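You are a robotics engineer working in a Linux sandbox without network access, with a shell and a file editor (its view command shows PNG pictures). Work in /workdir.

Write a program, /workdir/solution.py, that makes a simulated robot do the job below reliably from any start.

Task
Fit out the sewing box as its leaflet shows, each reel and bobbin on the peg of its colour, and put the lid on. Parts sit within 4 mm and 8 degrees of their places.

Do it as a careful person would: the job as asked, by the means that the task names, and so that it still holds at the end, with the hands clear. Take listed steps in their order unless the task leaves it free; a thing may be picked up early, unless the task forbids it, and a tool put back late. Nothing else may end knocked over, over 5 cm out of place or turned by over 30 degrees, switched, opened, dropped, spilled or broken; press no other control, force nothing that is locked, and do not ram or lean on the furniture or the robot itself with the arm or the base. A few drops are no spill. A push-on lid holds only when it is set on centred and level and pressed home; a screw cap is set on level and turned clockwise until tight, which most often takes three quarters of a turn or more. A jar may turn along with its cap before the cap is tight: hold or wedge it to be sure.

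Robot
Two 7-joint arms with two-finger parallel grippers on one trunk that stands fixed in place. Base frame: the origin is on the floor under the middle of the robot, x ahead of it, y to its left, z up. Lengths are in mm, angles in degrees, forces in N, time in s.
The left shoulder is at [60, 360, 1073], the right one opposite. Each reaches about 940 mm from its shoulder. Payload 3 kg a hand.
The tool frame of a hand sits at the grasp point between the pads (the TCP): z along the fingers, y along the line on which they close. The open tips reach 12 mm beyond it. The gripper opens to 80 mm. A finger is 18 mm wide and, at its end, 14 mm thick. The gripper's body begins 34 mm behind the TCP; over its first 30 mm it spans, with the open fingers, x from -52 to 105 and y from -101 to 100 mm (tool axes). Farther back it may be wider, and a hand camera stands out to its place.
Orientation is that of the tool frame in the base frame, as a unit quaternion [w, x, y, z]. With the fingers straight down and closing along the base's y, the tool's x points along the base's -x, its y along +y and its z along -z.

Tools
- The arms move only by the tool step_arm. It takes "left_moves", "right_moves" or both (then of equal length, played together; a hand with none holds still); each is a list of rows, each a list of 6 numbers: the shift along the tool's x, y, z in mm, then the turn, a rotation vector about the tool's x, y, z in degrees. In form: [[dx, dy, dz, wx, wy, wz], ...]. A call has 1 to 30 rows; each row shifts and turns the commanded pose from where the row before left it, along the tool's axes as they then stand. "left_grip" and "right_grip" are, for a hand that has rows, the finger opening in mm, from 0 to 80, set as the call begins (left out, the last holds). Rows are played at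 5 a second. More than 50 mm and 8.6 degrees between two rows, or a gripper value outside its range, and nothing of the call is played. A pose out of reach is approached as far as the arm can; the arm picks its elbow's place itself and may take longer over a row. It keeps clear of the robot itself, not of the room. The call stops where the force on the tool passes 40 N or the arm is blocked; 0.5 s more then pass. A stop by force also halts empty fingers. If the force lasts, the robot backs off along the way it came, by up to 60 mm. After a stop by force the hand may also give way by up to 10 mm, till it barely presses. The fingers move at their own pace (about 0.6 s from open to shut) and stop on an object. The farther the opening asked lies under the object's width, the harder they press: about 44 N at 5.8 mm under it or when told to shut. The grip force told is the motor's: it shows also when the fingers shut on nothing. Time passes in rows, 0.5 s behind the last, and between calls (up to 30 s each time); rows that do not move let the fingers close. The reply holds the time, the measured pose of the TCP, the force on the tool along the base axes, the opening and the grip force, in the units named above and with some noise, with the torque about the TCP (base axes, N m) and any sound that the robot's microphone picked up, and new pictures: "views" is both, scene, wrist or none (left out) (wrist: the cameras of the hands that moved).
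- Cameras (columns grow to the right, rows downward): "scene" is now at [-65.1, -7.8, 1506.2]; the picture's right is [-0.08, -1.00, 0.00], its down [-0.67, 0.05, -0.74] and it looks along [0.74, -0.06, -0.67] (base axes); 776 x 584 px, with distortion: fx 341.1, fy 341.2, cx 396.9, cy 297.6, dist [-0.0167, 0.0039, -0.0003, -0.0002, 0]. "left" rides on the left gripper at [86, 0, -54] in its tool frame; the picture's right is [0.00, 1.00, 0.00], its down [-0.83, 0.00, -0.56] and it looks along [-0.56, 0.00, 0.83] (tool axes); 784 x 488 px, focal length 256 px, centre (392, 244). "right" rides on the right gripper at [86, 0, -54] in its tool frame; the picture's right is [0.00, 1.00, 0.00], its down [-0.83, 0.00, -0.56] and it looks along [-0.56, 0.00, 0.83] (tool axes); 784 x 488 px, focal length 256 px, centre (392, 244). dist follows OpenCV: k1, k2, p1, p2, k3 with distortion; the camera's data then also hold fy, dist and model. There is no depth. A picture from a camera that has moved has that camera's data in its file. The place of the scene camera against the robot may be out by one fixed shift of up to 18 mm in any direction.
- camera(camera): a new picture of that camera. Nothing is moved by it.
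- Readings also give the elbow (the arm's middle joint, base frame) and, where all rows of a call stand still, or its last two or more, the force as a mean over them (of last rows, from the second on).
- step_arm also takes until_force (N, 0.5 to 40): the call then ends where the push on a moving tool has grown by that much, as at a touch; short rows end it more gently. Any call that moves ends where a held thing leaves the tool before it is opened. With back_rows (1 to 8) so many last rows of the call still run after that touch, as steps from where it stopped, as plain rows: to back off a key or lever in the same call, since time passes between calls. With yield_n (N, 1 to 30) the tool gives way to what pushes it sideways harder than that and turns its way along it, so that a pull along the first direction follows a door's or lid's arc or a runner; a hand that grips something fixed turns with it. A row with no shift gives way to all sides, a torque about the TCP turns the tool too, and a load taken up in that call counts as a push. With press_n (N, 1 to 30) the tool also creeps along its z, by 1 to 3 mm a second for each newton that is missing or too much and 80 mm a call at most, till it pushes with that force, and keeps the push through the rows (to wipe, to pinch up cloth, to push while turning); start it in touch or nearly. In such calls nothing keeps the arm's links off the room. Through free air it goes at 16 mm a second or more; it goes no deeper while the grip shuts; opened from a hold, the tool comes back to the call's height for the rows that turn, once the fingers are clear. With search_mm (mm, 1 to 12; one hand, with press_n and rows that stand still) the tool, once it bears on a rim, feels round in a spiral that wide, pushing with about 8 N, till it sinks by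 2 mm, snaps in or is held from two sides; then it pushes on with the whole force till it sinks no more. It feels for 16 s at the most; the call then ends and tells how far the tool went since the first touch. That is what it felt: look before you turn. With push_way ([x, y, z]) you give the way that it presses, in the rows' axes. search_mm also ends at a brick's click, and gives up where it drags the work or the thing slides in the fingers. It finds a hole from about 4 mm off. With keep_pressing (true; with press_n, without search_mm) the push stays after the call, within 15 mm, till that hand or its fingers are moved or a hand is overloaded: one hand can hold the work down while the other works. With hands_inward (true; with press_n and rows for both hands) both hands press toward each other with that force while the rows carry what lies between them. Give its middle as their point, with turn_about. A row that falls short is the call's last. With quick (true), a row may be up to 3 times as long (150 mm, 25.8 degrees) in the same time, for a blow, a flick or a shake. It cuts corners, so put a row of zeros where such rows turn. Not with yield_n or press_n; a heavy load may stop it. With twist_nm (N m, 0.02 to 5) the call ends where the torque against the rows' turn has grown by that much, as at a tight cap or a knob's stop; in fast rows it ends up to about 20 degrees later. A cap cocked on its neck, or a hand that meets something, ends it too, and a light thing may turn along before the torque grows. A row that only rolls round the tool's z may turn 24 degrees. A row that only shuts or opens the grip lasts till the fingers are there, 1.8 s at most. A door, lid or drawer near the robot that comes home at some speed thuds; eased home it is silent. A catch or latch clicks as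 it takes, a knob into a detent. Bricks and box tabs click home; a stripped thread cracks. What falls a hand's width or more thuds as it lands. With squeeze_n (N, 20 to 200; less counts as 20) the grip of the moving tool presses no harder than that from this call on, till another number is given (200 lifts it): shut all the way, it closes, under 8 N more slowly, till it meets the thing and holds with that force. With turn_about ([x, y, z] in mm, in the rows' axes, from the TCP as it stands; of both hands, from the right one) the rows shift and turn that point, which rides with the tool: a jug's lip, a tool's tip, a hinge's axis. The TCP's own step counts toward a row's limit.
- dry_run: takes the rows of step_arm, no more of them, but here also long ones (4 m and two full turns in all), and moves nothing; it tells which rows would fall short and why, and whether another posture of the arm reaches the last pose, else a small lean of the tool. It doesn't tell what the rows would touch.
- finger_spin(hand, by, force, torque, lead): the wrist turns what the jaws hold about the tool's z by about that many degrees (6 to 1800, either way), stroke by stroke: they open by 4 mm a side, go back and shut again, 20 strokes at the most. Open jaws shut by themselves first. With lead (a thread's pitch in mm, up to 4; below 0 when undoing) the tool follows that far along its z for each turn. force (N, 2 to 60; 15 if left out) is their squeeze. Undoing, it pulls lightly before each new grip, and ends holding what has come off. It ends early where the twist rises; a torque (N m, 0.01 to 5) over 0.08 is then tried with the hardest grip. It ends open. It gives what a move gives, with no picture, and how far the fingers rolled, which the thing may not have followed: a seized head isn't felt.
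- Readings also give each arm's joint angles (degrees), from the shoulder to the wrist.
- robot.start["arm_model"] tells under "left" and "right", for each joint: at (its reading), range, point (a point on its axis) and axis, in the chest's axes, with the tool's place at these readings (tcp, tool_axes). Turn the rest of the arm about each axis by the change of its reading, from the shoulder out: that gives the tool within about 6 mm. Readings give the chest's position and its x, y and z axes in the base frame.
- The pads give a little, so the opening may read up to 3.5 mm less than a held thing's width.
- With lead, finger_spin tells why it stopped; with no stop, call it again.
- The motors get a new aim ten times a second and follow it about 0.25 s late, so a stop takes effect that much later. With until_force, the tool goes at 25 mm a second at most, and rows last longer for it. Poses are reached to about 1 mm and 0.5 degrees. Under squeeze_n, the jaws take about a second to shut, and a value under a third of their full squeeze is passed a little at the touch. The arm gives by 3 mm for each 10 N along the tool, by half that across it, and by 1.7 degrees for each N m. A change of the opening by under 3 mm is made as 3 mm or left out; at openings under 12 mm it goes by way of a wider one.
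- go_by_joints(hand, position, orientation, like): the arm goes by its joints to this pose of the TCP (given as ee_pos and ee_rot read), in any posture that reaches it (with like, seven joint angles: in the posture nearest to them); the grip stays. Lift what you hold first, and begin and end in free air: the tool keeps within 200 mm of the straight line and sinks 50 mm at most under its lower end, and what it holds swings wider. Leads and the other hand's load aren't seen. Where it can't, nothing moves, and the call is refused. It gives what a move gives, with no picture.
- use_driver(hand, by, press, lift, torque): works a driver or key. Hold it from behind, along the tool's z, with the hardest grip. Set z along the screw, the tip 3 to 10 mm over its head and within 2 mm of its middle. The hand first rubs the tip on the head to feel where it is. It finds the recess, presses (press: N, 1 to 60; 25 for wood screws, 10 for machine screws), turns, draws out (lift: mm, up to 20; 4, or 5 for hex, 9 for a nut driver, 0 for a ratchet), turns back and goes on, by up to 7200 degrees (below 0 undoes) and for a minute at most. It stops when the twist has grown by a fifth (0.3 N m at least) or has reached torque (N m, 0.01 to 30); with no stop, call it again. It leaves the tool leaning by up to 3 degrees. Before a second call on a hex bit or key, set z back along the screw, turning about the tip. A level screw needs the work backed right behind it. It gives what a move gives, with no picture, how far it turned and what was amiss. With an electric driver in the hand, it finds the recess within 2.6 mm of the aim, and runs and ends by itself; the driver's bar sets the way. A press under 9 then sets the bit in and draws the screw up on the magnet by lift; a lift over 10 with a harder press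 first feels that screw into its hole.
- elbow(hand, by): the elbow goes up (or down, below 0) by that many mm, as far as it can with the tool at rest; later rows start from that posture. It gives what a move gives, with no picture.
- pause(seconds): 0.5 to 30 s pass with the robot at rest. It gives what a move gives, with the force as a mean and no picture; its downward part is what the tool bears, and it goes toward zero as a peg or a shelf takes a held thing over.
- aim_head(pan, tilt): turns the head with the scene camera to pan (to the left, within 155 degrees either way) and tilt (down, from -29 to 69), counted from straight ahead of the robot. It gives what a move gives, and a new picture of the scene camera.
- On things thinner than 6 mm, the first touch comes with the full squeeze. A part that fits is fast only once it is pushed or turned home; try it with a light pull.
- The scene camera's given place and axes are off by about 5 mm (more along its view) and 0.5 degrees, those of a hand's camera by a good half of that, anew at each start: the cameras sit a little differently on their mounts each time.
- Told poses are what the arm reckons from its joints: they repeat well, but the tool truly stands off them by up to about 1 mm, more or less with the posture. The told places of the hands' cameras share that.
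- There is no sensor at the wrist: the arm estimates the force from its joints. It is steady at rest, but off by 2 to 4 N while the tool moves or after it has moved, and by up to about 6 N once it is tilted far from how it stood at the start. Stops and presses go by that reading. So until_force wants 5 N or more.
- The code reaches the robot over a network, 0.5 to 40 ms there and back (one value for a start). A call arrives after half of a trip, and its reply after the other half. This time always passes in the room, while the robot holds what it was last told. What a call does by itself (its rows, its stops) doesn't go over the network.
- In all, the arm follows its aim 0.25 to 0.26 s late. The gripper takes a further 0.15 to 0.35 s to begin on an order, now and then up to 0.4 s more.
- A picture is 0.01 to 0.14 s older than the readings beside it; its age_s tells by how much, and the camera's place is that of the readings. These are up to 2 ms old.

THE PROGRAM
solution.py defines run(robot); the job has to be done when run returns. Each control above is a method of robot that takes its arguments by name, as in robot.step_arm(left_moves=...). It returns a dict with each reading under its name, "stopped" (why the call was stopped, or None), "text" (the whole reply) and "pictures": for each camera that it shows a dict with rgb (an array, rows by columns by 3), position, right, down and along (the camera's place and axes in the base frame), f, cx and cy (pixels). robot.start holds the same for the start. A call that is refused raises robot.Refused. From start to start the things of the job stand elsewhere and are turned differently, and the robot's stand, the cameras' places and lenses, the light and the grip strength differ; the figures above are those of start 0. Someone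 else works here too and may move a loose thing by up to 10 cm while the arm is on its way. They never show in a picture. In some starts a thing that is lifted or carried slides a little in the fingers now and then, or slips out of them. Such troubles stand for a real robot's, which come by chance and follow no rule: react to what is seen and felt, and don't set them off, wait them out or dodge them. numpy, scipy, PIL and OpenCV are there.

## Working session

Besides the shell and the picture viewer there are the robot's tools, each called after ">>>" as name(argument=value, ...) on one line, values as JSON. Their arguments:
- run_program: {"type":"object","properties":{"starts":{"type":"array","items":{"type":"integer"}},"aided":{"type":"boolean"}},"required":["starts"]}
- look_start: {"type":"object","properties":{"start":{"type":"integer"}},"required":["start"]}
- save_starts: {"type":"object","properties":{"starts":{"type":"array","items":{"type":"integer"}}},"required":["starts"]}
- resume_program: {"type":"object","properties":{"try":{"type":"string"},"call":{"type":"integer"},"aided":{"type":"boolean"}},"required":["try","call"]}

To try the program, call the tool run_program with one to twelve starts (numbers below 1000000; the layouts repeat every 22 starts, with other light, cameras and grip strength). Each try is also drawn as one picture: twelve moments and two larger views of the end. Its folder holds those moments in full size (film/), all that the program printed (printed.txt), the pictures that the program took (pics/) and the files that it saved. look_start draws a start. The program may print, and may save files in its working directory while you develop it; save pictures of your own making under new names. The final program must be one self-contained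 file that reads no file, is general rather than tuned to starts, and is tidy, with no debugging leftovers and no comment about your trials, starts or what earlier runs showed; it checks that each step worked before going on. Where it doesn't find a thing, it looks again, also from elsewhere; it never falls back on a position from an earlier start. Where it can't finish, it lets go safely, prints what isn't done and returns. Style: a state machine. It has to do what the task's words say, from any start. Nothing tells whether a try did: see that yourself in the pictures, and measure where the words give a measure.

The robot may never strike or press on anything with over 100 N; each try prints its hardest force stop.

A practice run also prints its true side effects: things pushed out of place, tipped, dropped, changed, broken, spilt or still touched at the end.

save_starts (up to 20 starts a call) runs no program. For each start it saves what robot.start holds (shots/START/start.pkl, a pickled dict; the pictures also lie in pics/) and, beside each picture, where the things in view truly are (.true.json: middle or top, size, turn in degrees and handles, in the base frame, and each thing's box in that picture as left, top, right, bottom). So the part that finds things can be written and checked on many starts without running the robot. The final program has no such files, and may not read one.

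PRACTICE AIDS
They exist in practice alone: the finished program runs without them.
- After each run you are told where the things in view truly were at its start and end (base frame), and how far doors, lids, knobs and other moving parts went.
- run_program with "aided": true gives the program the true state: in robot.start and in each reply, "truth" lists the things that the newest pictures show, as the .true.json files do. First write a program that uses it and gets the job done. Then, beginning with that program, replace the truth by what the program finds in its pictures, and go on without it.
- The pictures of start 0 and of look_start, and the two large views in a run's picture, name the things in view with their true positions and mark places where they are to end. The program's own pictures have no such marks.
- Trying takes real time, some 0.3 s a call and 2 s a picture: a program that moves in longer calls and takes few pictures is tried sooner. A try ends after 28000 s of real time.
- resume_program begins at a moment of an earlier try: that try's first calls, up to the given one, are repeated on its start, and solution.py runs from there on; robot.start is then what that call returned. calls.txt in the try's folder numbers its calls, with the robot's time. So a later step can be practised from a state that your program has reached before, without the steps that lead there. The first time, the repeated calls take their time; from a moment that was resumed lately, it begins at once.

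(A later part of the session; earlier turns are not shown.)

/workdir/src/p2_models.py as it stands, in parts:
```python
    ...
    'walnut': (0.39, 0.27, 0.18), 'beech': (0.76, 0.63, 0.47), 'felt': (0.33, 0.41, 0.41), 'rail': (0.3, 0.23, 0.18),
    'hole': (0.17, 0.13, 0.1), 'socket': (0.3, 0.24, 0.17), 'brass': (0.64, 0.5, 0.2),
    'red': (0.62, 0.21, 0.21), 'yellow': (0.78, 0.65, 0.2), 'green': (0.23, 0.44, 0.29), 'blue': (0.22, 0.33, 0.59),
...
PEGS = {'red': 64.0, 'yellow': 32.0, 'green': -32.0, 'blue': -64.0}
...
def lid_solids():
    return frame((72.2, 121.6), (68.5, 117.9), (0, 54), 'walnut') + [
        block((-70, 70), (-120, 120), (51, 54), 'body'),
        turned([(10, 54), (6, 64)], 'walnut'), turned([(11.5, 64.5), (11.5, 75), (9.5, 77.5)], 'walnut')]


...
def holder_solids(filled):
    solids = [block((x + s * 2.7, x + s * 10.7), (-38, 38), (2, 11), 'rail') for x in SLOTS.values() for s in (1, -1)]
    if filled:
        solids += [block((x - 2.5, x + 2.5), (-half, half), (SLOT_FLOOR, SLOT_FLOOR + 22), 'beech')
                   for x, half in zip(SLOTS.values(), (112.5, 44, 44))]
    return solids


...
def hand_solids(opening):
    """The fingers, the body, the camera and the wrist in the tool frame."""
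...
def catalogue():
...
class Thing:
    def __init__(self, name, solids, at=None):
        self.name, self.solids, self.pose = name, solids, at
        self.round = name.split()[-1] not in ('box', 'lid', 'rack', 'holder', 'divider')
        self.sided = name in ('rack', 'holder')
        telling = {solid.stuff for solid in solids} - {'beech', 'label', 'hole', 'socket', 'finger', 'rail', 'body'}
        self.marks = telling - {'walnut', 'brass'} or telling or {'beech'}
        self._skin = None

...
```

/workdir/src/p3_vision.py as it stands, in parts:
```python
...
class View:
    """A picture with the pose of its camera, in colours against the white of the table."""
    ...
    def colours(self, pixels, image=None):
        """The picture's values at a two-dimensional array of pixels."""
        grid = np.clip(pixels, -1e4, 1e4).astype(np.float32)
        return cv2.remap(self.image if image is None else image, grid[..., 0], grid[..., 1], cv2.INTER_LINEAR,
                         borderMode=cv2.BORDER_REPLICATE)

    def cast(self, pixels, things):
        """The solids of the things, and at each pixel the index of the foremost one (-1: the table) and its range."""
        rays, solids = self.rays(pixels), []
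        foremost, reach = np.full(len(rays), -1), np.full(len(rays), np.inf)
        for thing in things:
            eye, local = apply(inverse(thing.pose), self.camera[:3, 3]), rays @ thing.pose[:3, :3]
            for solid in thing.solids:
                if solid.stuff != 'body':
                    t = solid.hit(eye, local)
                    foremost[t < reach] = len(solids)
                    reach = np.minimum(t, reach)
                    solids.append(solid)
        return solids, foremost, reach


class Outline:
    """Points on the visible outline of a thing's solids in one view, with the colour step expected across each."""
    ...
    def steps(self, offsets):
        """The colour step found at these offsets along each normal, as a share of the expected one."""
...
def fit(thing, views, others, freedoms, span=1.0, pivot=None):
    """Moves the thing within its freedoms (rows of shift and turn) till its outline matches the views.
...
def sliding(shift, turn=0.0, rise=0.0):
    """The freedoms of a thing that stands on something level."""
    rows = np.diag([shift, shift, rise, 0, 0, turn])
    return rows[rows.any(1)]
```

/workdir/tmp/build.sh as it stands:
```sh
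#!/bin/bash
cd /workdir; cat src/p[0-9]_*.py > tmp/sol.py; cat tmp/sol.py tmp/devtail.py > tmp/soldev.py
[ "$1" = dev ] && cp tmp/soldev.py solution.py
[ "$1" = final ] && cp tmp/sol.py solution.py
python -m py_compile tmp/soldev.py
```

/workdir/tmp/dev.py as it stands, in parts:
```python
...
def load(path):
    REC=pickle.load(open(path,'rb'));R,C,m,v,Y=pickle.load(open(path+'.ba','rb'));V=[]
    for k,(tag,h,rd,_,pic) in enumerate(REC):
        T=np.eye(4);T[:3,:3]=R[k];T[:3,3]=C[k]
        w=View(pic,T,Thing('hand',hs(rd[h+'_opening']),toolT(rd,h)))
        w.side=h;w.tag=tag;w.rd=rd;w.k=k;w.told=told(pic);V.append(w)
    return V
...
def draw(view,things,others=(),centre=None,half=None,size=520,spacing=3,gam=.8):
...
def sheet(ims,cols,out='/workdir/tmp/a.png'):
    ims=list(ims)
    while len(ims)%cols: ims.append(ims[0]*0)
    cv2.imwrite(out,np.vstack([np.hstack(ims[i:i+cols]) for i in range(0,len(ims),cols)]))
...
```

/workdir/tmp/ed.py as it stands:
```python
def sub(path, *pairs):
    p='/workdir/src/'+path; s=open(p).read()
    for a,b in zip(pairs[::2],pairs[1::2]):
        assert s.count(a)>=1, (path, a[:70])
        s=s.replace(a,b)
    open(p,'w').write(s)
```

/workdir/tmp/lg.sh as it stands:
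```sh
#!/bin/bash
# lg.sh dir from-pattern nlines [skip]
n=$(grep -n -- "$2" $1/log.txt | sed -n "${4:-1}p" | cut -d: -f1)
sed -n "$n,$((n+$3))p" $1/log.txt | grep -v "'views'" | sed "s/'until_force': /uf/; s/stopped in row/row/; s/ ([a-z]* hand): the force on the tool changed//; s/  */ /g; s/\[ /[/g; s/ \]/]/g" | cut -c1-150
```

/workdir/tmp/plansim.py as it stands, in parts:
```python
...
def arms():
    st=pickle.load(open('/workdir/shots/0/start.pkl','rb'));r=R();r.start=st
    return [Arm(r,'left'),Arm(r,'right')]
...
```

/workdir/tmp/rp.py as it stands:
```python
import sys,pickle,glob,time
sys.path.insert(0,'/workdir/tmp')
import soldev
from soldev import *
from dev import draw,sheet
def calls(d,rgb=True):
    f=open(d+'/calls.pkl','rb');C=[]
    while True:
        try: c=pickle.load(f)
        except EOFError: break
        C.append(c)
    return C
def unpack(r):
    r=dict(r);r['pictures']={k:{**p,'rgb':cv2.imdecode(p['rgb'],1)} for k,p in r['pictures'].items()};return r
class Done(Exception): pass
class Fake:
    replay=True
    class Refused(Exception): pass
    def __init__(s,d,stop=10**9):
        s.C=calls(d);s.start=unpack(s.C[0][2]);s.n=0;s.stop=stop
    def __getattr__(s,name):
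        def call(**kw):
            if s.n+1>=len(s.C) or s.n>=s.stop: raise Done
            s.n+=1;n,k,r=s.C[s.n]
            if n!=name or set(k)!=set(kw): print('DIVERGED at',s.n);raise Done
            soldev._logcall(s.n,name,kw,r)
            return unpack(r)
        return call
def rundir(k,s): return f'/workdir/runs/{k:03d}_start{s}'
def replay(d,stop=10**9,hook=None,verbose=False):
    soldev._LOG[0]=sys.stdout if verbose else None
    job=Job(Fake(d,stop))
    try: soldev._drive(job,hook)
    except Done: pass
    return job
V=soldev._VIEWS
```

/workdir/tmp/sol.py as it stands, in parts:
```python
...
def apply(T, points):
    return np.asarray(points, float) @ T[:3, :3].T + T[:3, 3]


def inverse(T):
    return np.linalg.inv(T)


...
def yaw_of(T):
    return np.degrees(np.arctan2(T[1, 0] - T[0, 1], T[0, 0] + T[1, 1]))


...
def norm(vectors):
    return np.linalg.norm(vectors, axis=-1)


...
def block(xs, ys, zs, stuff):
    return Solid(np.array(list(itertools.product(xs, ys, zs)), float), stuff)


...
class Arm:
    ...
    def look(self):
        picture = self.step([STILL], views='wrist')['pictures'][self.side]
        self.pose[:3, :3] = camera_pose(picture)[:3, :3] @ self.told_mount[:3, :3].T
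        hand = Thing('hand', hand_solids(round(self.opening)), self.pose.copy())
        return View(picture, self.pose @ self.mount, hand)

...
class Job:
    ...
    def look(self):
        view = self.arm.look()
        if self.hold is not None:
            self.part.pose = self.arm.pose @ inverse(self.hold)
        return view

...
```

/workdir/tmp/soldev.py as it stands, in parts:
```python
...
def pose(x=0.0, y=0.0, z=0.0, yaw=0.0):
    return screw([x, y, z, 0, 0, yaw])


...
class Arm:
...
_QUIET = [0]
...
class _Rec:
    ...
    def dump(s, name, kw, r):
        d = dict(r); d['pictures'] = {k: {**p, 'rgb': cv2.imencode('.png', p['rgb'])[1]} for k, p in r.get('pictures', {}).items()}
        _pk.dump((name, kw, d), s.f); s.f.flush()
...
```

View /workdir/start0/pics/000_scene.png

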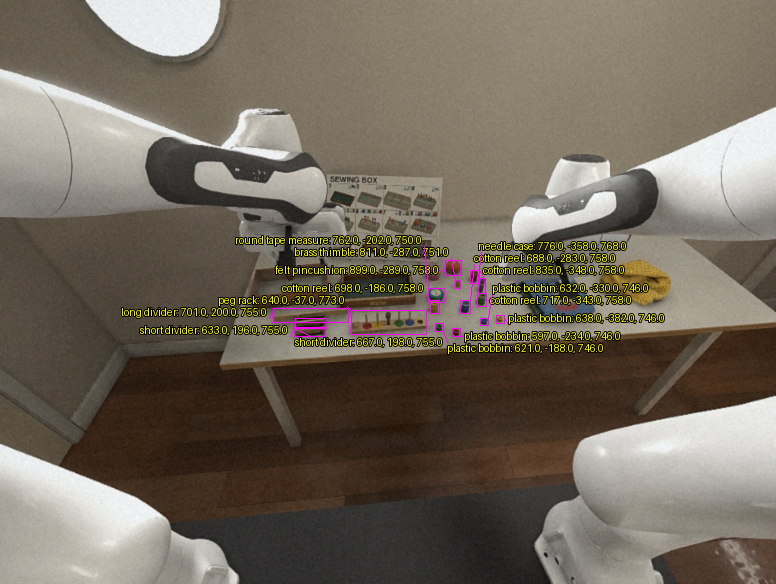

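View /workdir/tmp/leaflet.png

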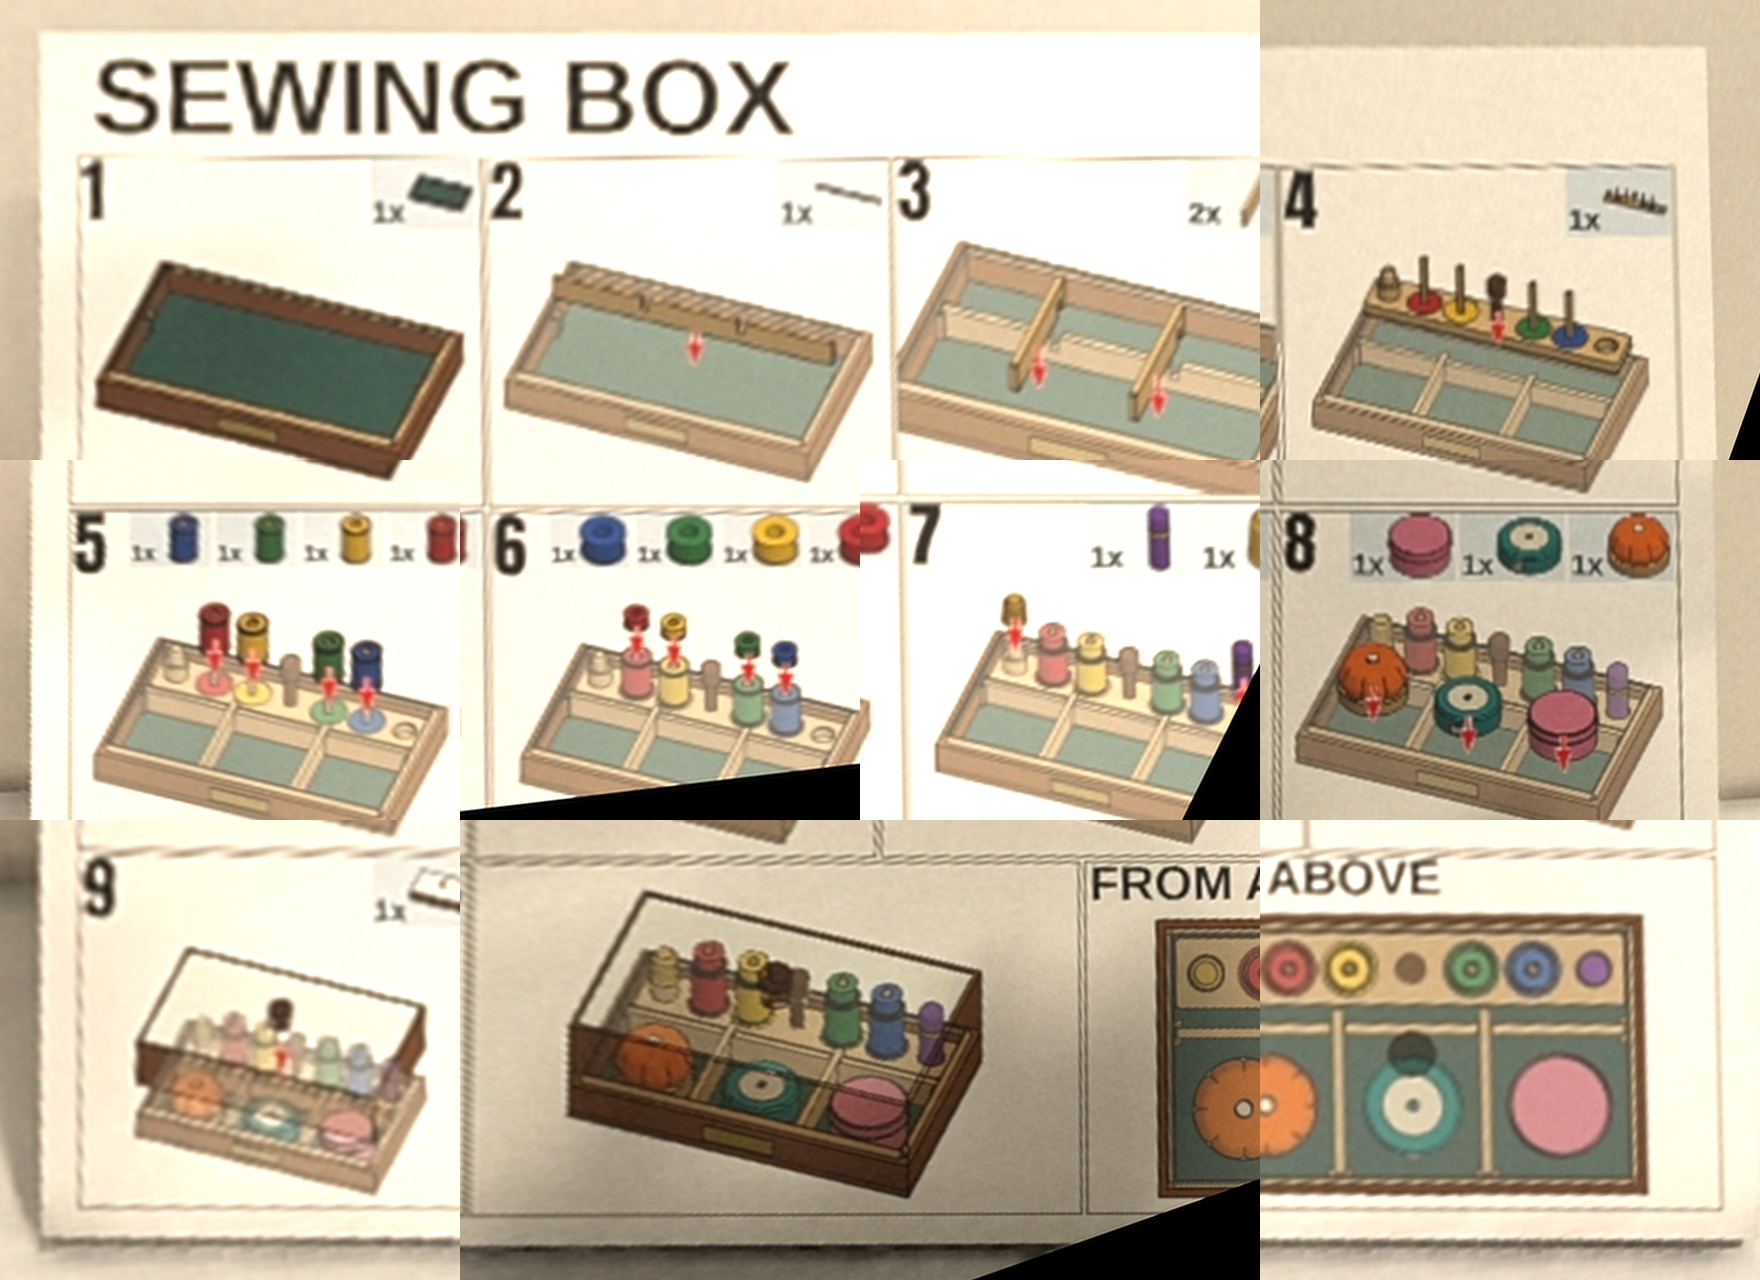

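```bash
cd /workdir; for d in runs/011_* runs/012_*; do echo $d; grep -n "STATE approach lid" $d/log.txt | head -2; tail -1 $d/log.txt | cut -c1-300; done; tmp/lg.sh runs/012_start24 "STATE approach lid" 16; cat tmp/dev.py
```

```text
runs/011_start8
END ['long divider', 'first short divider', 'second short divider', 'rack', 'red reel', 'yellow reel', 'green reel', 'blue reel', 'red bobbin', 'yellow bobbin', 'green bobbin', 'blue bobbin', 'needle case', 'thimble'] {'box': 1, 'long divider': 1, 'push': 0, 'first short divider': 1, 'second short d
runs/012_start24
856:STATE approach lid
870:STATE approach lid
END ['long divider', 'first short divider', 'second short divider', 'rack', 'red reel', 'yellow reel', 'green reel', 'blue reel', 'red bobbin', 'yellow bobbin', 'green bobbin', 'blue bobbin', 'needle case', 'thimble', 'pincushion', 'tape measure', 'button tin'] {'box': 2, 'long divider': 1, 'push': 
runs/012_start26
END ['long divider', 'first short divider', 'second short divider', 'rack', 'red reel', 'yellow reel', 'green reel', 'blue reel', 'red bobbin', 'yellow bobbin', 'green bobbin', 'blue bobbin'] {'box': 2, 'long divider': 1, 'push': 4, 'first short divider': 1, 'second short divider': 1, 'rack': 1, 're
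runs/012_start27
830:STATE approach lid
846:STATE approach lid
END ['long divider', 'first short divider', 'second short divider', 'rack', 'red reel', 'yellow reel', 'green reel', 'blue reel', 'red bobbin', 'yellow bobbin', 'green bobbin', 'blue bobbin', 'needle case', 'thimble', 'pincushion', 'tape measure', 'button tin'] {'box': 1, 'long divider': 1, 'push': 
runs/012_start28
END ['long divider'] {'box': 2, 'long divider': 2, 'push': 4, 'first short divider': 1}
runs/012_start31
END [] {'box': 1, 'long divider': 1, 'push': 4}
runs/012_start37
END ['long divider', 'first short divider', 'second short divider', 'rack', 'red reel', 'yellow reel'] {'box': 2, 'long divider': 1, 'push': 0, 'first short divider': 1, 'second short divider': 1, 'rack': 1, 'red reel': 1, 'yellow reel': 1, 'green reel': 1}
STATE approach lid
 plan left cost 1.4 fall 0.0 pick [-172.9 -20.] 684 place [179.81 -20.] 654 hold [0. 0. 71.] to box
 #455 r 25 {'right_grip': 80.0} t874 [449.8, -418.8, 1051.2] F [-0.1, -0.2, -0.1] o 79.9 
 #456 l 30 {'left_grip': 33.0} t880 [857.7, 286.7, 903.0] F [2.7, 0.6, 0.3] o 33.5 
 #457 l 3 {'left_grip': 33.0} t881 [884.7, 278.3, 892.0] F [0.4, 0.5, 1.6] o 33.5 
 fit lid [458] sup 0.45 at [885.93 277.77 741.16] d [0.63 0.03 0.] [0. 0. -0.09]
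STATE search_again lid
 #459 l 30 {'left_grip': 80.0} t889 [740.5, 338.0, 900.3] F [0.7, 0.1, 0.4] o 79.9 
 #461 l 13 {'left_grip': 80.0} t892 [740.4, 238.2, 900.8] F [1.7, 0.4, 1.8] o 79.9 
 search lid (array([885.2, 277.4, 741.2]), np.float64(-173.0), 0) 0.85
STATE choose lid
STATE approach lid
 plan left cost 1.4 fall 0.0 pick [-173.01 -20.] 684 place [179.81 -20.] 654 hold [0. 0. 71.] to box
 #463 l 30 {'left_grip': 33.0} t902 [846.3, 266.7, 894.1] F [2.3, 0.2, 1.2] o 32.7 
import sys,pickle,glob,time
sys.path.insert(0,'/workdir/tmp')
from sol import *
import sol
np.set_printoptions(precision=2,suppress=True,linewidth=200)
HS={}
def hs(w):
    w=round(w*2)/2
    if w not in HS: HS[w]=hand_solids(w)
    return HS[w]
_a=np.radians(34.0)
def told(pic):
    M=np.array([pic['right'],pic['down'],pic['along']]).T;u,s,vt=np.linalg.svd(M)
    T=np.eye(4);T[:3,:3]=u@vt;T[:3,3]=pic['position'];return T
def toolT(rd,h):
    q=rd[h+'_ee_rot'];T=np.eye(4);T[:3,:3]=Rotation.from_quat([*q[1:],q[0]]).as_matrix();T[:3,3]=rd[h+'_ee_pos'];return T
def load(path):
    REC=pickle.load(open(path,'rb'));R,C,m,v,Y=pickle.load(open(path+'.ba','rb'));V=[]
    for k,(tag,h,rd,_,pic) in enumerate(REC):
        T=np.eye(4);T[:3,:3]=R[k];T[:3,3]=C[k]
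        w=View(pic,T,Thing('hand',hs(rd[h+'_opening']),toolT(rd,h)))
        w.side=h;w.tag=tag;w.rd=rd;w.k=k;w.told=told(pic);V.append(w)
    return V
def rec(s): return glob.glob(f'/workdir/runs/00[89]_start{s}/rec.pkl')[0]
def draw(view,things,others=(),centre=None,half=None,size=520,spacing=3,gam=.8):
    P=[Outline(view,t,list(others)+list(things),spacing) for t in things]
    px=np.vstack([o.pixels for o in P])
    if centre is None:
        lo,hi=px.min(0),px.max(0);c=(lo+hi)/2;half=half or (hi-lo).max()/2+8
    else: c=view.project(np.array(centre,float))
    S=size/(2*half);g=np.mgrid[:size,:size][::-1].transpose(1,2,0)
    uv=(c-(g-size/2)/S).astype('f4')
    im=cv2.remap(view.image,uv[...,0],uv[...,1],cv2.INTER_CUBIC)
    im=np.ascontiguousarray((255*np.clip(im/1.25,0,1)**gam).astype('u1')[...,::-1])
    for p in px:
        q=(c-p)*S+size/2;cv2.circle(im,(int(q[0]*4),int(q[1]*4)),5,(255,255,0),-1,cv2.LINE_AA,2)
    cv2.putText(im,str(getattr(view,'k','')),(4,16),0,.55,(0,0,255),2)
    return im
def sheet(ims,cols,out='/workdir/tmp/a.png'):
    ims=list(ims)
    while len(ims)%cols: ims.append(ims[0]*0)
    cv2.imwrite(out,np.vstack([np.hstack(ims[i:i+cols]) for i in range(0,len(ims),cols)]))
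def best_views(V,p,n,side=None):
    o=[]
    for v in V:
        if side and v.side!=side: continue
        px=v.project(np.array(p,float))
        if v.shows(px,30) and (px[1]<300 or abs(px[0]-392)<70): o.append((norm(v.camera[:3,3]-p),v.k))
    return [V[k] for d,k in sorted(o)[:n]]
def calib(REC,side):
    E=[r for r in REC if r[1]==side];N=inverse(toolT(E[0][2],side))@told(E[0][4]);Z=pose(z=5000)
    vs=[View(r[4],Z@N,None) for r in E if r[2][side+'_opening']>79];H=Thing('hand',hand_solids(80),Z.copy())
    for v in vs: v.hand=H
    fit(H,vs,[],np.diag([3,3,3,.2,.2,.2]),1.5,Z[:3,3]+N[:3,3])
    return N,inverse(H.pose)@Z@N
def loadf(path):
    REC=pickle.load(open(path,'rb'));K={h:calib(REC,h) for h in('left','right')};V=[]
    for k,(tag,h,rd,_,pic) in enumerate(REC):
        N,M=K[h];T=told(pic)@inverse(N);T[:3,3]=rd[h+'_ee_pos']
        w=View(pic,T@M,Thing('hand',hs(rd[h+'_opening']),T));w.side=h;w.tag=tag;w.rd=rd;w.k=k;V.append(w)
    return V
```

```bash
cd /workdir/tmp; cat > t.py <<'E'
from rp import *
ims=[]
for s,ks in ((24,(458,460)),(27,None)):
    C=calls(rundir(12,s))
    idx=[i for i,c in enumerate(C) if c[2]['pictures']][-4:]
    print(idx)
    for i in idx[:2]:
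        p=list(unpack(C[i][2])['pictures'].values())[0]
        ims.append(np.ascontiguousarray(p['rgb'][::-1,::-1,::-1]))
sheet(ims,2)
E
python t.py
```

```text
[504, 507, 509, 511]
[498, 500, 502, 504]
```

View /workdir/tmp/a.png

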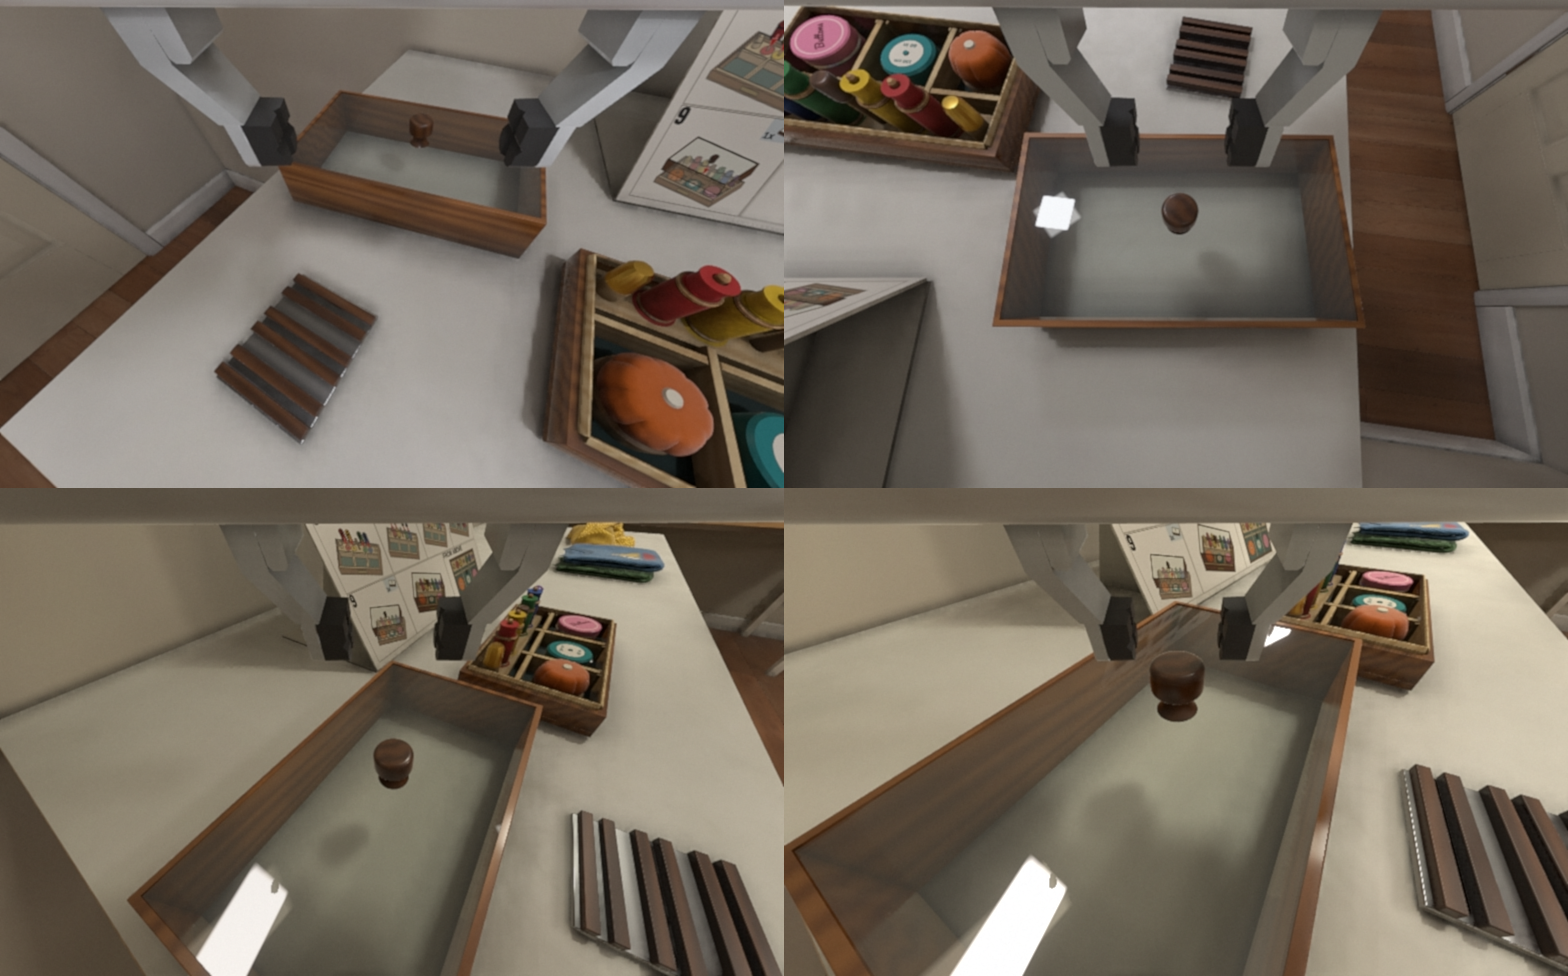

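```bash
cd /workdir/tmp; python - <<'E'
from ed import sub
sub('p2_models.py',"block((-70, 70), (-120, 120), (51, 54), 'body'),","block((-68.6, 68.6), (-118, 118), (51, 54.05), 'glass'),",
"'hole': (0.17, 0.13, 0.1),","'glass': (0.45, 0.44, 0.41), 'hole': (0.17, 0.13, 0.1),",
"'rail', 'body'}","'rail', 'glass'}")
sub('p3_vision.py',"if solid.stuff != 'body':\n                    t = solid.hit","if solid.stuff != 'body' and (solid.stuff != 'glass' or thing is things[0]):\n                    t = solid.hit")
E
./build.sh; cat > t.py <<'E'
from rp import *
ims=[]
for s,ks in ((24,(458,460,511)),(27,(498,500,502))):
    job=replay(rundir(12,s),400)
    C=calls(rundir(12,s)); lid=job.things['lid']
    arm=job.arms[0]
    idx=[i for i,c in enumerate(C) if c[2]['pictures'] and i>440]
    for i in idx[-6:-2]:
        r=unpack(C[i][2]);side=list(r['pictures'])[0];arm=job.arms[side=='right']
        class R:
            n=i
            def step_arm(self,**k): return r
        arm.robot=R();v=arm.look();v.k=i
        sup=fit(lid,[v],[],sliding(2,1,1))
        print(s,i,sup,lid.place,yaw_of(lid.pose))
        ims.append(draw(v,[lid],size=440))
sheet(ims,4)
E
python t.py; ./lg.sh ../runs/012_start26 "STATE approach needle" 60
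```

```text
24 500 0.6107491856677525 [885.6  277.39 739.93] -172.89722664078536
24 502 0.7660044150110376 [886.45 277.55 739.96] -172.90062938955774
24 504 0.7744186046511627 [886.01 278.22 739.93] -172.9618645121258
24 507 0.5508885298869144 [885.66 277.36 740.1 ] -172.9829934757656
27 494 0.6022304832713755 [814.85 286.01 740.37] -177.62178844106208
27 496 0.5828779599271403 [814.86 286.69 740.51] -177.77753779244134
27 498 0.48292682926829267 [814.65 286.46 740.53] -177.84269292840034
27 500 0.42127659574468085 [814.62 286.64 739.58] -178.46588031382805
STATE approach needle case
 plan right cost 0.8 fall 0.0 pick [50. 10.] 643 place [69.27 10.07] 687 hold [0. 0. 42.] to rack
 #303 r 14 {'right_grip': 26.0} t594 [806.6, -330.1, 863.2] F [2.9, 0.9, 2.5] o 26.2 
 fit needle case [304] sup 0.48 at [805.49 -329.64 740.61] d [-0.36 0.18 0.] [0. 0. 0.]
 #305 r 4 {uf10} t598 [806.2, -330.0, 813.3] F [1.8, 0.2, 4.0] o 26.2 
 fit needle case [306] sup 0.62 at [805.42 -329.85 740.61] d [-0.07 -0.22 0.] [0. 0. 0.]
 fit needle case [304, 306] sup 0.57 at [805.71 -329.47 740.16] d [0.22 0.16 -0.45] [0. 0. 0.]
 #307 r 2 t600 [806.3, -328.8, 808.9] F [3.0, 0.1, 2.6] o 26.2 
 #308 r 10 {uf8} t602 [805.6, -329.0, 782.9] F [1.9, -0.5, 2.2] o 26.2 
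STATE grasp needle case
 #309 r 6 {'squeeze_n': 200.0, 'right_grip': 0.0} t604 [805.5, -329.0, 782.9] F [2.2, 1.7, 2.3] o 15.1 
 fit needle case [310] sup 0.64 at [805.4 -329.21 740.15] d [0.05 -0.04 0.] [0. 0. 0.]
 fit needle case [310] sup 0.51 at [805.62 -328.92 737.59] d [0.22 0.29 -2.56] [0.41 -0.33 0.]
STATE carry needle case
 #311 r 5 t607 [806.4, -329.3, 798.2] F [1.8, 0.5, 1.9] o 15.1 
 #312 r 14 t610 [809.6, -105.5, 865.5] F [2.8, -0.5, 1.8] o 15.1 
 #313 r 2 {uf10} t612 [809.4, -105.4, 844.9] F [3.1, 2.0, 4.0] o 15.1 
STATE align needle case
 #314 r 2 {uf10} t613 [809.4, -105.4, 845.0] F [3.2, 2.2, 4.2] o 15.1 
 fit needle case [315] sup 0.67 at [808.84 -105.8 802.46] d [-0.46 -0.21 0.2] [-0.3 0.3 -0.]
 fit rack [315] sup 0.75 at [810.93 -9.67 748.04] d [0.54 -0.2 -0.14] [0. 0. -0.22]
 #316 r 5 {uf10} t616 [809.8, -105.7, 807.8] F [1.1, 0.0, 0.9] o 15.1 
 fit needle case [317] sup 0.37 at [808.98 -105.8 765.43] d [-0.22 -0.05 -2.5] [-0.04 0.09 0.]
 fit rack [315, 317] sup 0.65 at [810.75 -9.6 748.46] d [-0.18 0.08 0.42] [-0. 0. -0.01]
 #318 r 2 t618 [809.8, -105.9, 805.7] F [3.0, 1.6, 2.0] o 15.1 
STATE insert needle case
 #319 r 10 {uf7} t620 [810.3, -105.6, 794.9] F [1.2, 0.5, 6.0] o 15.1 
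 #320 r 2 {uf7} t621 [810.3, -105.5, 794.8] F [2.0, 0.9, 8.8] o 15.1 
 #321 r 6 t623 [809.5, -105.7, 803.3] F [3.0, 0.9, 3.1] o 15.1 
STATE align needle case
 #322 r 5 {uf10} t625 [809.7, -105.9, 840.6] F [2.6, 1.0, 2.7] o 15.1 
 fit needle case [323] sup 0.66 at [809.41 -105.71 798.34] d [0.25 0.28 -2.34] [0.43 -0.31 0.]
 fit rack [323] sup 0.74 at [810.77 -9.36 748.31] d [0.02 0.23 -0.15] [0. 0. -0.05]
 #324 r 5 {uf10} t628 [809.3, -105.7, 807.4] F [2.6, 0.4, 3.2] o 15.1 
 fit needle case [325] sup 0.36 at [808.86 -105.87 764.93] d [-0.13 0.02 -2.78] [0.04 0.01 0.]
 fit rack [323, 325] sup 0.67 at [810.64 -9.13 748.25] d [-0.13 0.23 -0.06] [0. -0. 0.01]
 #326 r 2 t630 [809.3, -104.6, 804.6] F [1.4, 0.9, 2.5] o 15.1 
STATE insert needle case
 #327 r 10 {uf7} t632 [810.0, -104.9, 794.7] F [1.1, 0.3, 7.6] o 15.1 
 #328 r 2 {uf7} t633 [809.9, -104.9, 794.7] F [1.9, -0.3, 8.8] o 15.1 
 #329 r 6 t635 [809.8, -105.0, 802.5] F [2.9, 1.0, 1.9] o 15.1 
STATE align needle case
 #330 r 5 {uf10} t637 [810.0, -104.6, 840.5] F [3.2, 0.6, 2.8] o 15.1 
 fit needle case [331] sup 0.57 at [809.5 -105.23 799.21] d [0.01 -0.41 -1.28] [-0.42 0.04 -0.]
 fit rack [331] sup 0.72 at [811.31 -9.33 748.08] d [0.67 -0.19 -0.17] [0. 0. 0.05]
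 #332 r 5 {uf10} t640 [809.9, -105.0, 805.4] F [1.7, 1.3, 3.4] o 15.1 
 fit needle case [333] sup 0.31 at [809.19 -105.8 766.] d [-0.21 -0.16 -1.07] [-0.22 0.12 -0.]
 fit rack [331, 333] sup 0.64 at [811.06 -9.26 748.4] d [-0.25 0.06 0.32] [0. 0. 0.05]
 #334 r 2 t642 [810.3, -105.1, 803.4] F [2.7, -2.0, 4.3] o 15.1 
STATE insert needle case
 #335 r 10 {uf7} t644 [810.5, -105.5, 803.0] F [2.6, -0.3, 2.8] o 15.1 STOP row 5 
 #336 r 5 t645 [810.2, -104.4, 812.2] F [2.7, 0.4, 2.6] o 15.1 
```

View /workdir/tmp/a.png

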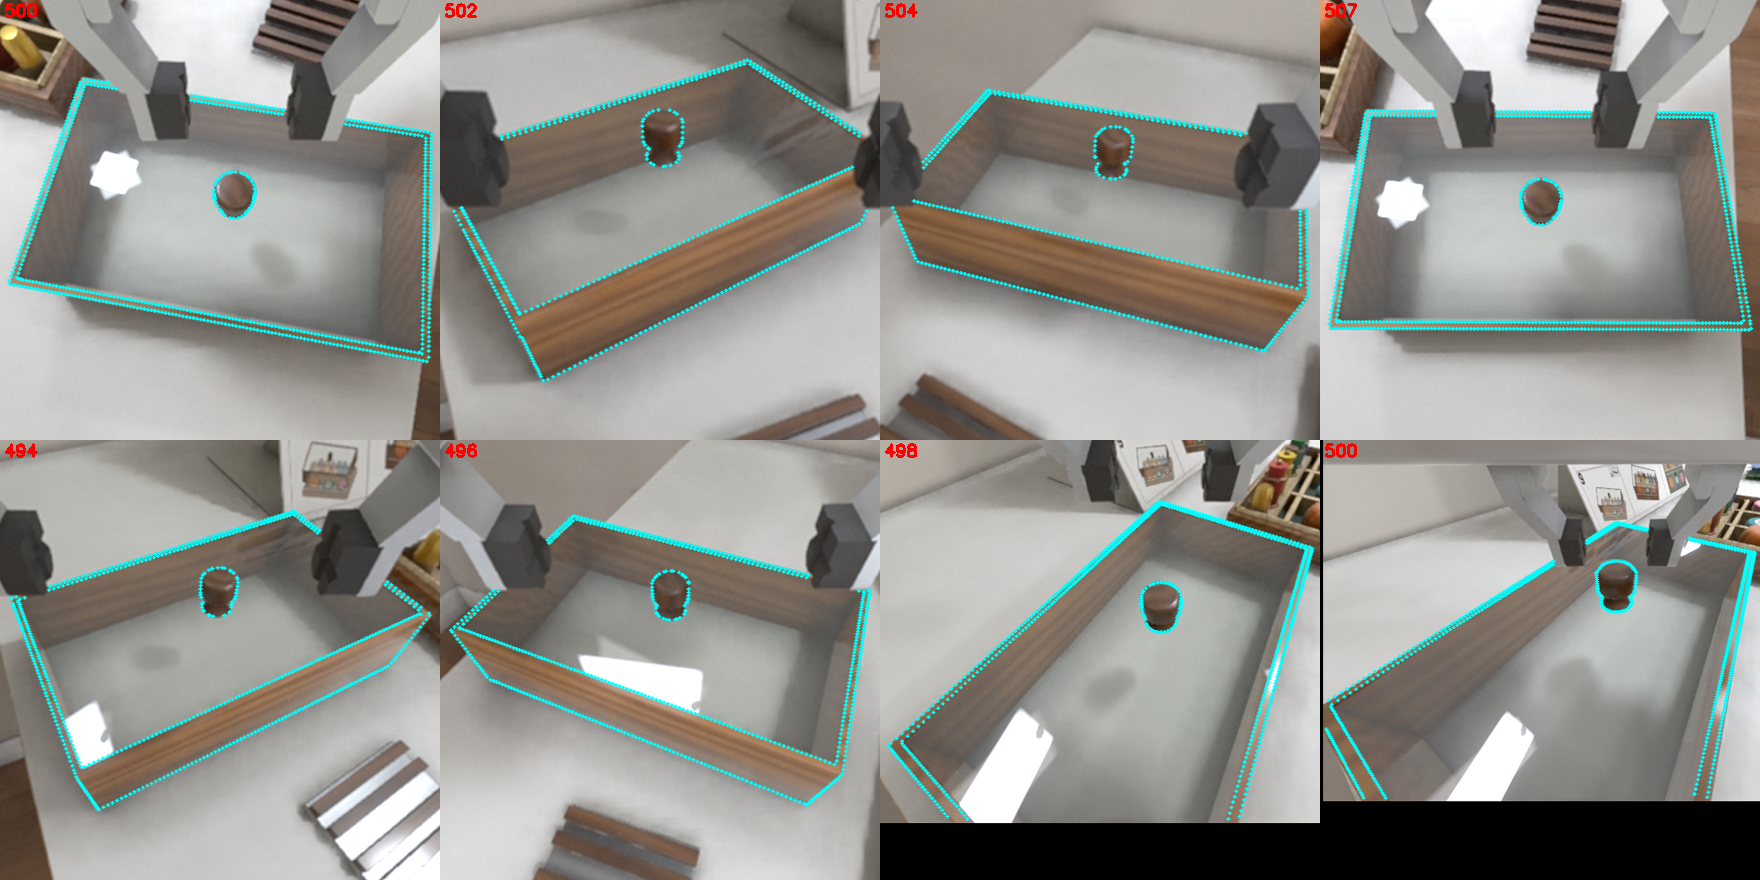

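```bash
cd /workdir/tmp; cat > coll.py <<'E'
# collect (thing pose, views, others) of final fits from recorded runs into a small pickle: coll.py out run:start ...
from rp import *
import copy
out=[]
f0=soldev.fit
state=[None]
def f1(thing,views,others,*a,**k):
    s=f0(thing,views,others,*a,**k)
    if not soldev._QUIET[0] and thing.name!='hand' and all(hasattr(v,'k') for v in views):
        out.append((cur,state[0],thing.name,thing.pose.copy(),[(v.k,v.camera.copy(),v.hand.pose.copy(),v.opening) for v in views],[(o.name,o.pose.copy()) for o in others if o.name!=thing.name],s))
    return s
soldev.fit=f1
l0=Arm.look
def l1(self):
    v=l0(self);v.opening=self.opening;return v
Arm.look=l1
for a in sys.argv[2:]:
    cur=tuple(map(int,a.split(':')))
    replay(rundir(*cur),hook=lambda job,st:state.__setitem__(0,st));V.clear()
    print(cur,len(out),flush=True)
pickle.dump(out,open(sys.argv[1],'wb'))
E
git -C /workdir status >/dev/null 2>&1 || (cd /workdir; git init -q . ; printf "runs\nshots\npics\nstart0\n*.pkl\n*.png\n__pycache__\n" > .gitignore; git add -A; git -c user.name=a -c user.email=a@b commit -qm ctx4); cp soldev.py soldev_new.py; cp ../runs/012_start24/solution.py soldev.py
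(time python coll.py c1.pkl 12:24 12:26 12:28) > d1.log 2>&1 & (python coll.py c2.pkl 12:27 12:31 12:37) > d2.log 2>&1; wait; cat d1.log d2.log; ./build.sh
```

```text
Stopped, the lid would not go in. Not done: lid.
(12, 24) 211
Stopped, the needle case would not go in. Not done: needle case, thimble, pincushion, tape measure, button tin, lid.
(12, 26) 369
Stopped, the first short divider would not go in. Not done: first short divider, second short divider, rack, red reel, yellow reel, green reel, blue reel, red bobbin, yellow bobbin, green bobbin, blue bobbin, needle case, thimble, pincushion, tape measure, button tin, lid.
(12, 28) 414

real	2m47.904s
user	2m25.652s
sys	0m1.055s
Stopped, the lid would not go in. Not done: lid.
(12, 27) 215
Stopped, the long divider would not go in. Not done: long divider, first short divider, second short divider, rack, red reel, yellow reel, green reel, blue reel, red bobbin, yellow bobbin, green bobbin, blue bobbin, needle case, thimble, pincushion, tape measure, button tin, lid.
(12, 31) 239
Stopped, not found: green reel. Not done: green reel, blue reel, red bobbin, yellow bobbin, green bobbin, blue bobbin, needle case, thimble, pincushion, tape measure, button tin, lid.
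(12, 37) 327bash: git: command not found
bash: git: command not found
bash: git: command not found
```

```bash
cd /workdir/tmp; cat > cl.py <<'E'
from rp import *
import functools
@functools.cache
def CC(cur): return calls(rundir(*cur))
SH=catalogue()
def mk(name,T):
    return Thing(name,holder_solids(False) if name=='holder' else SH[name],T.copy())
@functools.lru_cache(40)
def _v(cur,k):
    return list(unpack(CC(cur)[k][2])['pictures'].values())[0]
def mkview(cur,k,cam,hand,o):
    v=View(_v(cur,k),cam,Thing('hand',hand_solids(round(o)),hand));v.k=k;return v
def entries(files=('c1.pkl','c2.pkl')):
    for f in files:
        for e in pickle.load(open('/workdir/tmp/'+f,'rb')): yield e
def build(e):
    cur,st,name,T,vs,os_,s=e
    return mk(name,T),[mkview(cur,*v) for v in vs],[mk(*o) for o in os_]
def resid(thing,v,others):
    o=Outline(v,thing,others)
    if not len(o): return None
    off=np.arange(-8,9)*.5;st=o.steps(off);pk=np.clip((st*np.exp(-.5*(off/3)**2)).argmax(1),2,14);r=np.arange(len(o))
    lo,mid,hi=(st[r,pk+k] for k in(-2,0,2));f=off[pk]+np.clip(.5*(hi-lo)/np.maximum(2*mid-lo-hi,1e-3),-.5,.5)
    mm=norm(o.points-v.camera[:3,3])/v.focal
    cin=v.colours((o.pixels+(f-1.5)[:,None]*o.normals)[None])[0];cout=v.colours((o.pixels+(f+1.5)[:,None]*o.normals)[None])[0]
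    return o,apply(inverse(thing.pose),o.points),f,mm,mid,cin,cout
E
cat > t.py <<'E'
from cl import *
import collections
pat=sys.argv[1];sts=sys.argv[2].split(',')
A=collections.defaultdict(list);last={}
for e in entries():
    if pat in e[2] and e[1] in sts: last[(e[0],e[2],e[4][-1][0])]=e
for e in list(last.values())[::int(sys.argv[3]) if len(sys.argv)>3 else 1]:
    t,vs,os_=build(e);r=resid(t,vs[-1],os_)
    if r is None: continue
    o,L,f,mm,mid,ci,co=r
    for i in range(len(o)):
        a,b=o.stuff[:,i]
        g=lambda s:'colour' if s in PEGS else s
        zs=sorted({round(float(z),1) for s in t.solids for z in s.corners[:,2]});z=L[i,2]
        zz=next((f'{q}' for q in zs if abs(q-z)<.06),None) or '~%s'%max(q for q in zs if q<z)
        A[(g(a),zz,g(b) if g(b) in('pad','finger','glass') or g(b) in [g(s.stuff) for s in t.solids] else 'bg')].append((f[i],f[i]*mm[i],mid[i],*ci[i],*co[i]))
for k,v in sorted(A.items()):
    v=np.array(v)
    if len(v)<25: continue
    g=v[:,2]>.2
    print('%-28s n%5d seen %.2f sup %.2f  px %5.2f mm %5.2f sd %.2f step %.2f'%(' '.join(k),len(v),g.mean(),(g&(abs(v[:,0])<1.3)).mean(),*(np.median(v[g,:2],0) if g.any() else (0,0)),v[g,1].std() if g.any() else 0,np.median(v[:,2])),np.median(v[:,3:6],0),np.median(v[:,6:],0))
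E
cp t.py res.py; python res.py lid approach; echo; python res.py needle approach,grasp; echo; python res.py thimble approach,grasp; echo; python res.py divider approach,grasp
```

```text
glass 54.0 walnut            n 6884 seen 0.68 sup 0.11  px -2.28 mm -1.67 sd 1.21 step 0.27 [0.54 0.45 0.37] [0.57 0.41 0.29]
walnut 54.0 bg               n 6142 seen 0.88 sup 0.68  px -0.24 mm -0.18 sd 0.73 step 0.46 [0.64 0.48 0.36] [0.89 0.87 0.85]
walnut 54.0 glass            n  400 seen 1.00 sup 0.86  px -0.12 mm -0.08 sd 0.42 step 1.29 [0.32 0.25 0.18] [0.84 0.86 0.85]
walnut 64.5 glass            n  236 seen 1.00 sup 0.86  px -0.54 mm -0.33 sd 0.33 step 0.97 [0.39 0.34 0.3 ] [0.83 0.84 0.82]
walnut 75.0 glass            n  333 seen 1.00 sup 0.95  px  0.38 mm  0.23 sd 0.39 step 0.88 [0.46 0.37 0.31] [0.78 0.79 0.77]
walnut 77.5 glass            n  180 seen 0.97 sup 0.82  px -0.11 mm -0.05 sd 0.42 step 0.34 [0.47 0.4  0.35] [0.56 0.51 0.48]
walnut ~64.5 glass           n  309 seen 1.00 sup 0.96  px  0.00 mm  0.00 sd 0.29 step 1.04 [0.35 0.27 0.21] [0.73 0.74 0.71]
walnut ~75.0 glass           n   68 seen 1.00 sup 0.93  px  0.70 mm  0.33 sd 0.34 step 0.43 [0.44 0.36 0.31] [0.58 0.53 0.49]

brass 36.0 bg                n   33 seen 0.18 sup 0.09  px  1.27 mm  0.58 sd 0.25 step 0.03 [0.45 0.42 0.45] [0.54 0.52 0.51]
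brass 36.0 purple            n  140 seen 0.72 sup 0.11  px  2.87 mm  1.50 sd 0.58 step 0.34 [0.64 0.51 0.24] [0.44 0.35 0.4 ]
purple 0.0 bg                n  155 seen 0.80 sup 0.57  px -0.31 mm -0.18 sd 0.58 step 0.28 [0.33 0.29 0.34] [0.47 0.45 0.46]
purple 50.0 bg               n   25 seen 1.00 sup 0.92  px  0.29 mm  0.17 sd 0.20 step 0.69 [0.35 0.24 0.42] [0.59 0.56 0.58]
purple 53.0 bg               n   77 seen 0.99 sup 0.95  px -0.05 mm -0.03 sd 0.27 step 0.63 [0.34 0.24 0.41] [0.58 0.53 0.53]
purple 55.2 bg               n   43 seen 0.84 sup 0.77  px -0.49 mm -0.19 sd 0.30 step 0.56 [0.31 0.25 0.34] [0.68 0.65 0.65]
purple ~0.0 bg               n  431 seen 0.90 sup 0.45  px -1.31 mm -0.74 sd 0.53 step 0.37 [0.39 0.32 0.44] [0.54 0.51 0.54]
purple ~39.0 bg              n   98 seen 1.00 sup 0.98  px -0.12 mm -0.06 sd 0.30 step 0.59 [0.4  0.29 0.49] [0.57 0.54 0.57]
purple ~39.0 pad             n   30 seen 0.73 sup 0.50  px  0.04 mm  0.02 sd 0.59 step 0.26 [0.14 0.1  0.19] [0.13 0.12 0.13]
purple ~50.0 bg              n   32 seen 1.00 sup 0.81  px  0.71 mm  0.37 sd 0.20 step 0.73 [0.34 0.23 0.4 ] [0.56 0.54 0.53]
purple ~53.0 bg              n   32 seen 0.78 sup 0.78  px -0.04 mm -0.02 sd 0.17 step 0.61 [0.31 0.24 0.34] [0.64 0.59 0.6 ]

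brass 0.0 bg                 n  232 seen 1.00 sup 1.00  px -0.03 mm -0.01 sd 0.09 step 0.57 [0.5  0.4  0.19] [0.52 0.5  0.47]
brass 19.0 bg                n   38 seen 0.89 sup 0.87  px  0.05 mm  0.02 sd 0.28 step 0.48 [0.53 0.41 0.22] [0.58 0.55 0.54]
brass 22.0 bg                n  142 seen 0.92 sup 0.88  px -0.28 mm -0.11 sd 0.31 step 0.50 [0.61 0.48 0.26] [0.52 0.47 0.42]
brass ~14.0 bg               n   50 seen 1.00 sup 0.98  px  0.23 mm  0.12 sd 0.22 step 0.54 [0.64 0.51 0.27] [0.67 0.64 0.59]
brass ~14.0 pad              n   32 seen 0.59 sup 0.16  px -2.00 mm -0.77 sd 0.55 step 0.21 [0.21 0.16 0.04] [0.1  0.07 0.02]
brass ~19.0 bg               n   56 seen 0.96 sup 0.86  px -0.13 mm -0.07 sd 0.36 step 0.54 [0.49 0.38 0.18] [0.49 0.47 0.44]
brass ~2.0 bg                n  121 seen 1.00 sup 1.00  px -0.09 mm -0.05 sd 0.17 step 0.48 [0.67 0.55 0.3 ] [0.66 0.63 0.6 ]
brass ~2.0 pad               n   40 seen 0.80 sup 0.42  px -1.07 mm -0.43 sd 0.55 step 0.24 [0.23 0.17 0.06] [0.1  0.07 0.03]

beech 0.0 bg                 n  209 seen 0.95 sup 0.80  px -0.08 mm -0.03 sd 0.45 step 0.40 [0.51 0.44 0.35] [0.46 0.44 0.42]
beech 11.0 bg                n  216 seen 1.00 sup 0.96  px  0.03 mm  0.01 sd 0.47 step 0.74 [0.92 0.82 0.65] [0.67 0.62 0.6 ]
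beech 11.5 bg                n  295 seen 0.81 sup 0.65  px -0.06 mm -0.03 sd 0.46 step 0.77 [0.79 0.7  0.57] [0.37 0.32 0.27]
beech 22.0 bg                n 5765 seen 0.93 sup 0.84  px  0.07 mm  0.03 sd 0.42 step 0.61 [0.83 0.74 0.6 ] [0.44 0.39 0.35]
beech 22.0 pad               n  301 seen 0.98 sup 0.97  px -0.05 mm -0.02 sd 0.13 step 0.66 [0.46 0.4  0.31] [0.16 0.14 0.1 ]
beech ~0.0 bg                n  717 seen 0.93 sup 0.80  px -0.07 mm -0.03 sd 0.33 step 0.43 [0.54 0.46 0.35] [0.45 0.42 0.38]
beech ~11.0 bg               n  403 seen 0.95 sup 0.77  px  0.18 mm  0.07 sd 0.38 step 0.39 [0.61 0.53 0.41] [0.47 0.44 0.4 ]
beech ~11.5 bg               n  489 seen 0.99 sup 0.90  px  0.14 mm  0.04 sd 0.28 step 0.93 [0.67 0.58 0.44] [0.26 0.2  0.15]
```

```bash
cd /workdir/tmp; cat > t.py <<'E'
from cl import *
pat=sys.argv[1];sts=sys.argv[2].split(',');last={}
for e in entries():
    if pat in e[2] and e[1] in sts: last.setdefault((e[0],e[2],e[4][-1][0]),e)
ims=[]
for e in list(last.values())[eval(sys.argv[3])]:
    t,vs,os_=build(e);ims.append(draw(vs[-1],[t],os_,size=440,spacing=5))
sheet(ims,4)
E
cp t.py show.py; python show.py needle approach,grasp,align "slice(0,8)"
```

```text
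(no output)
```

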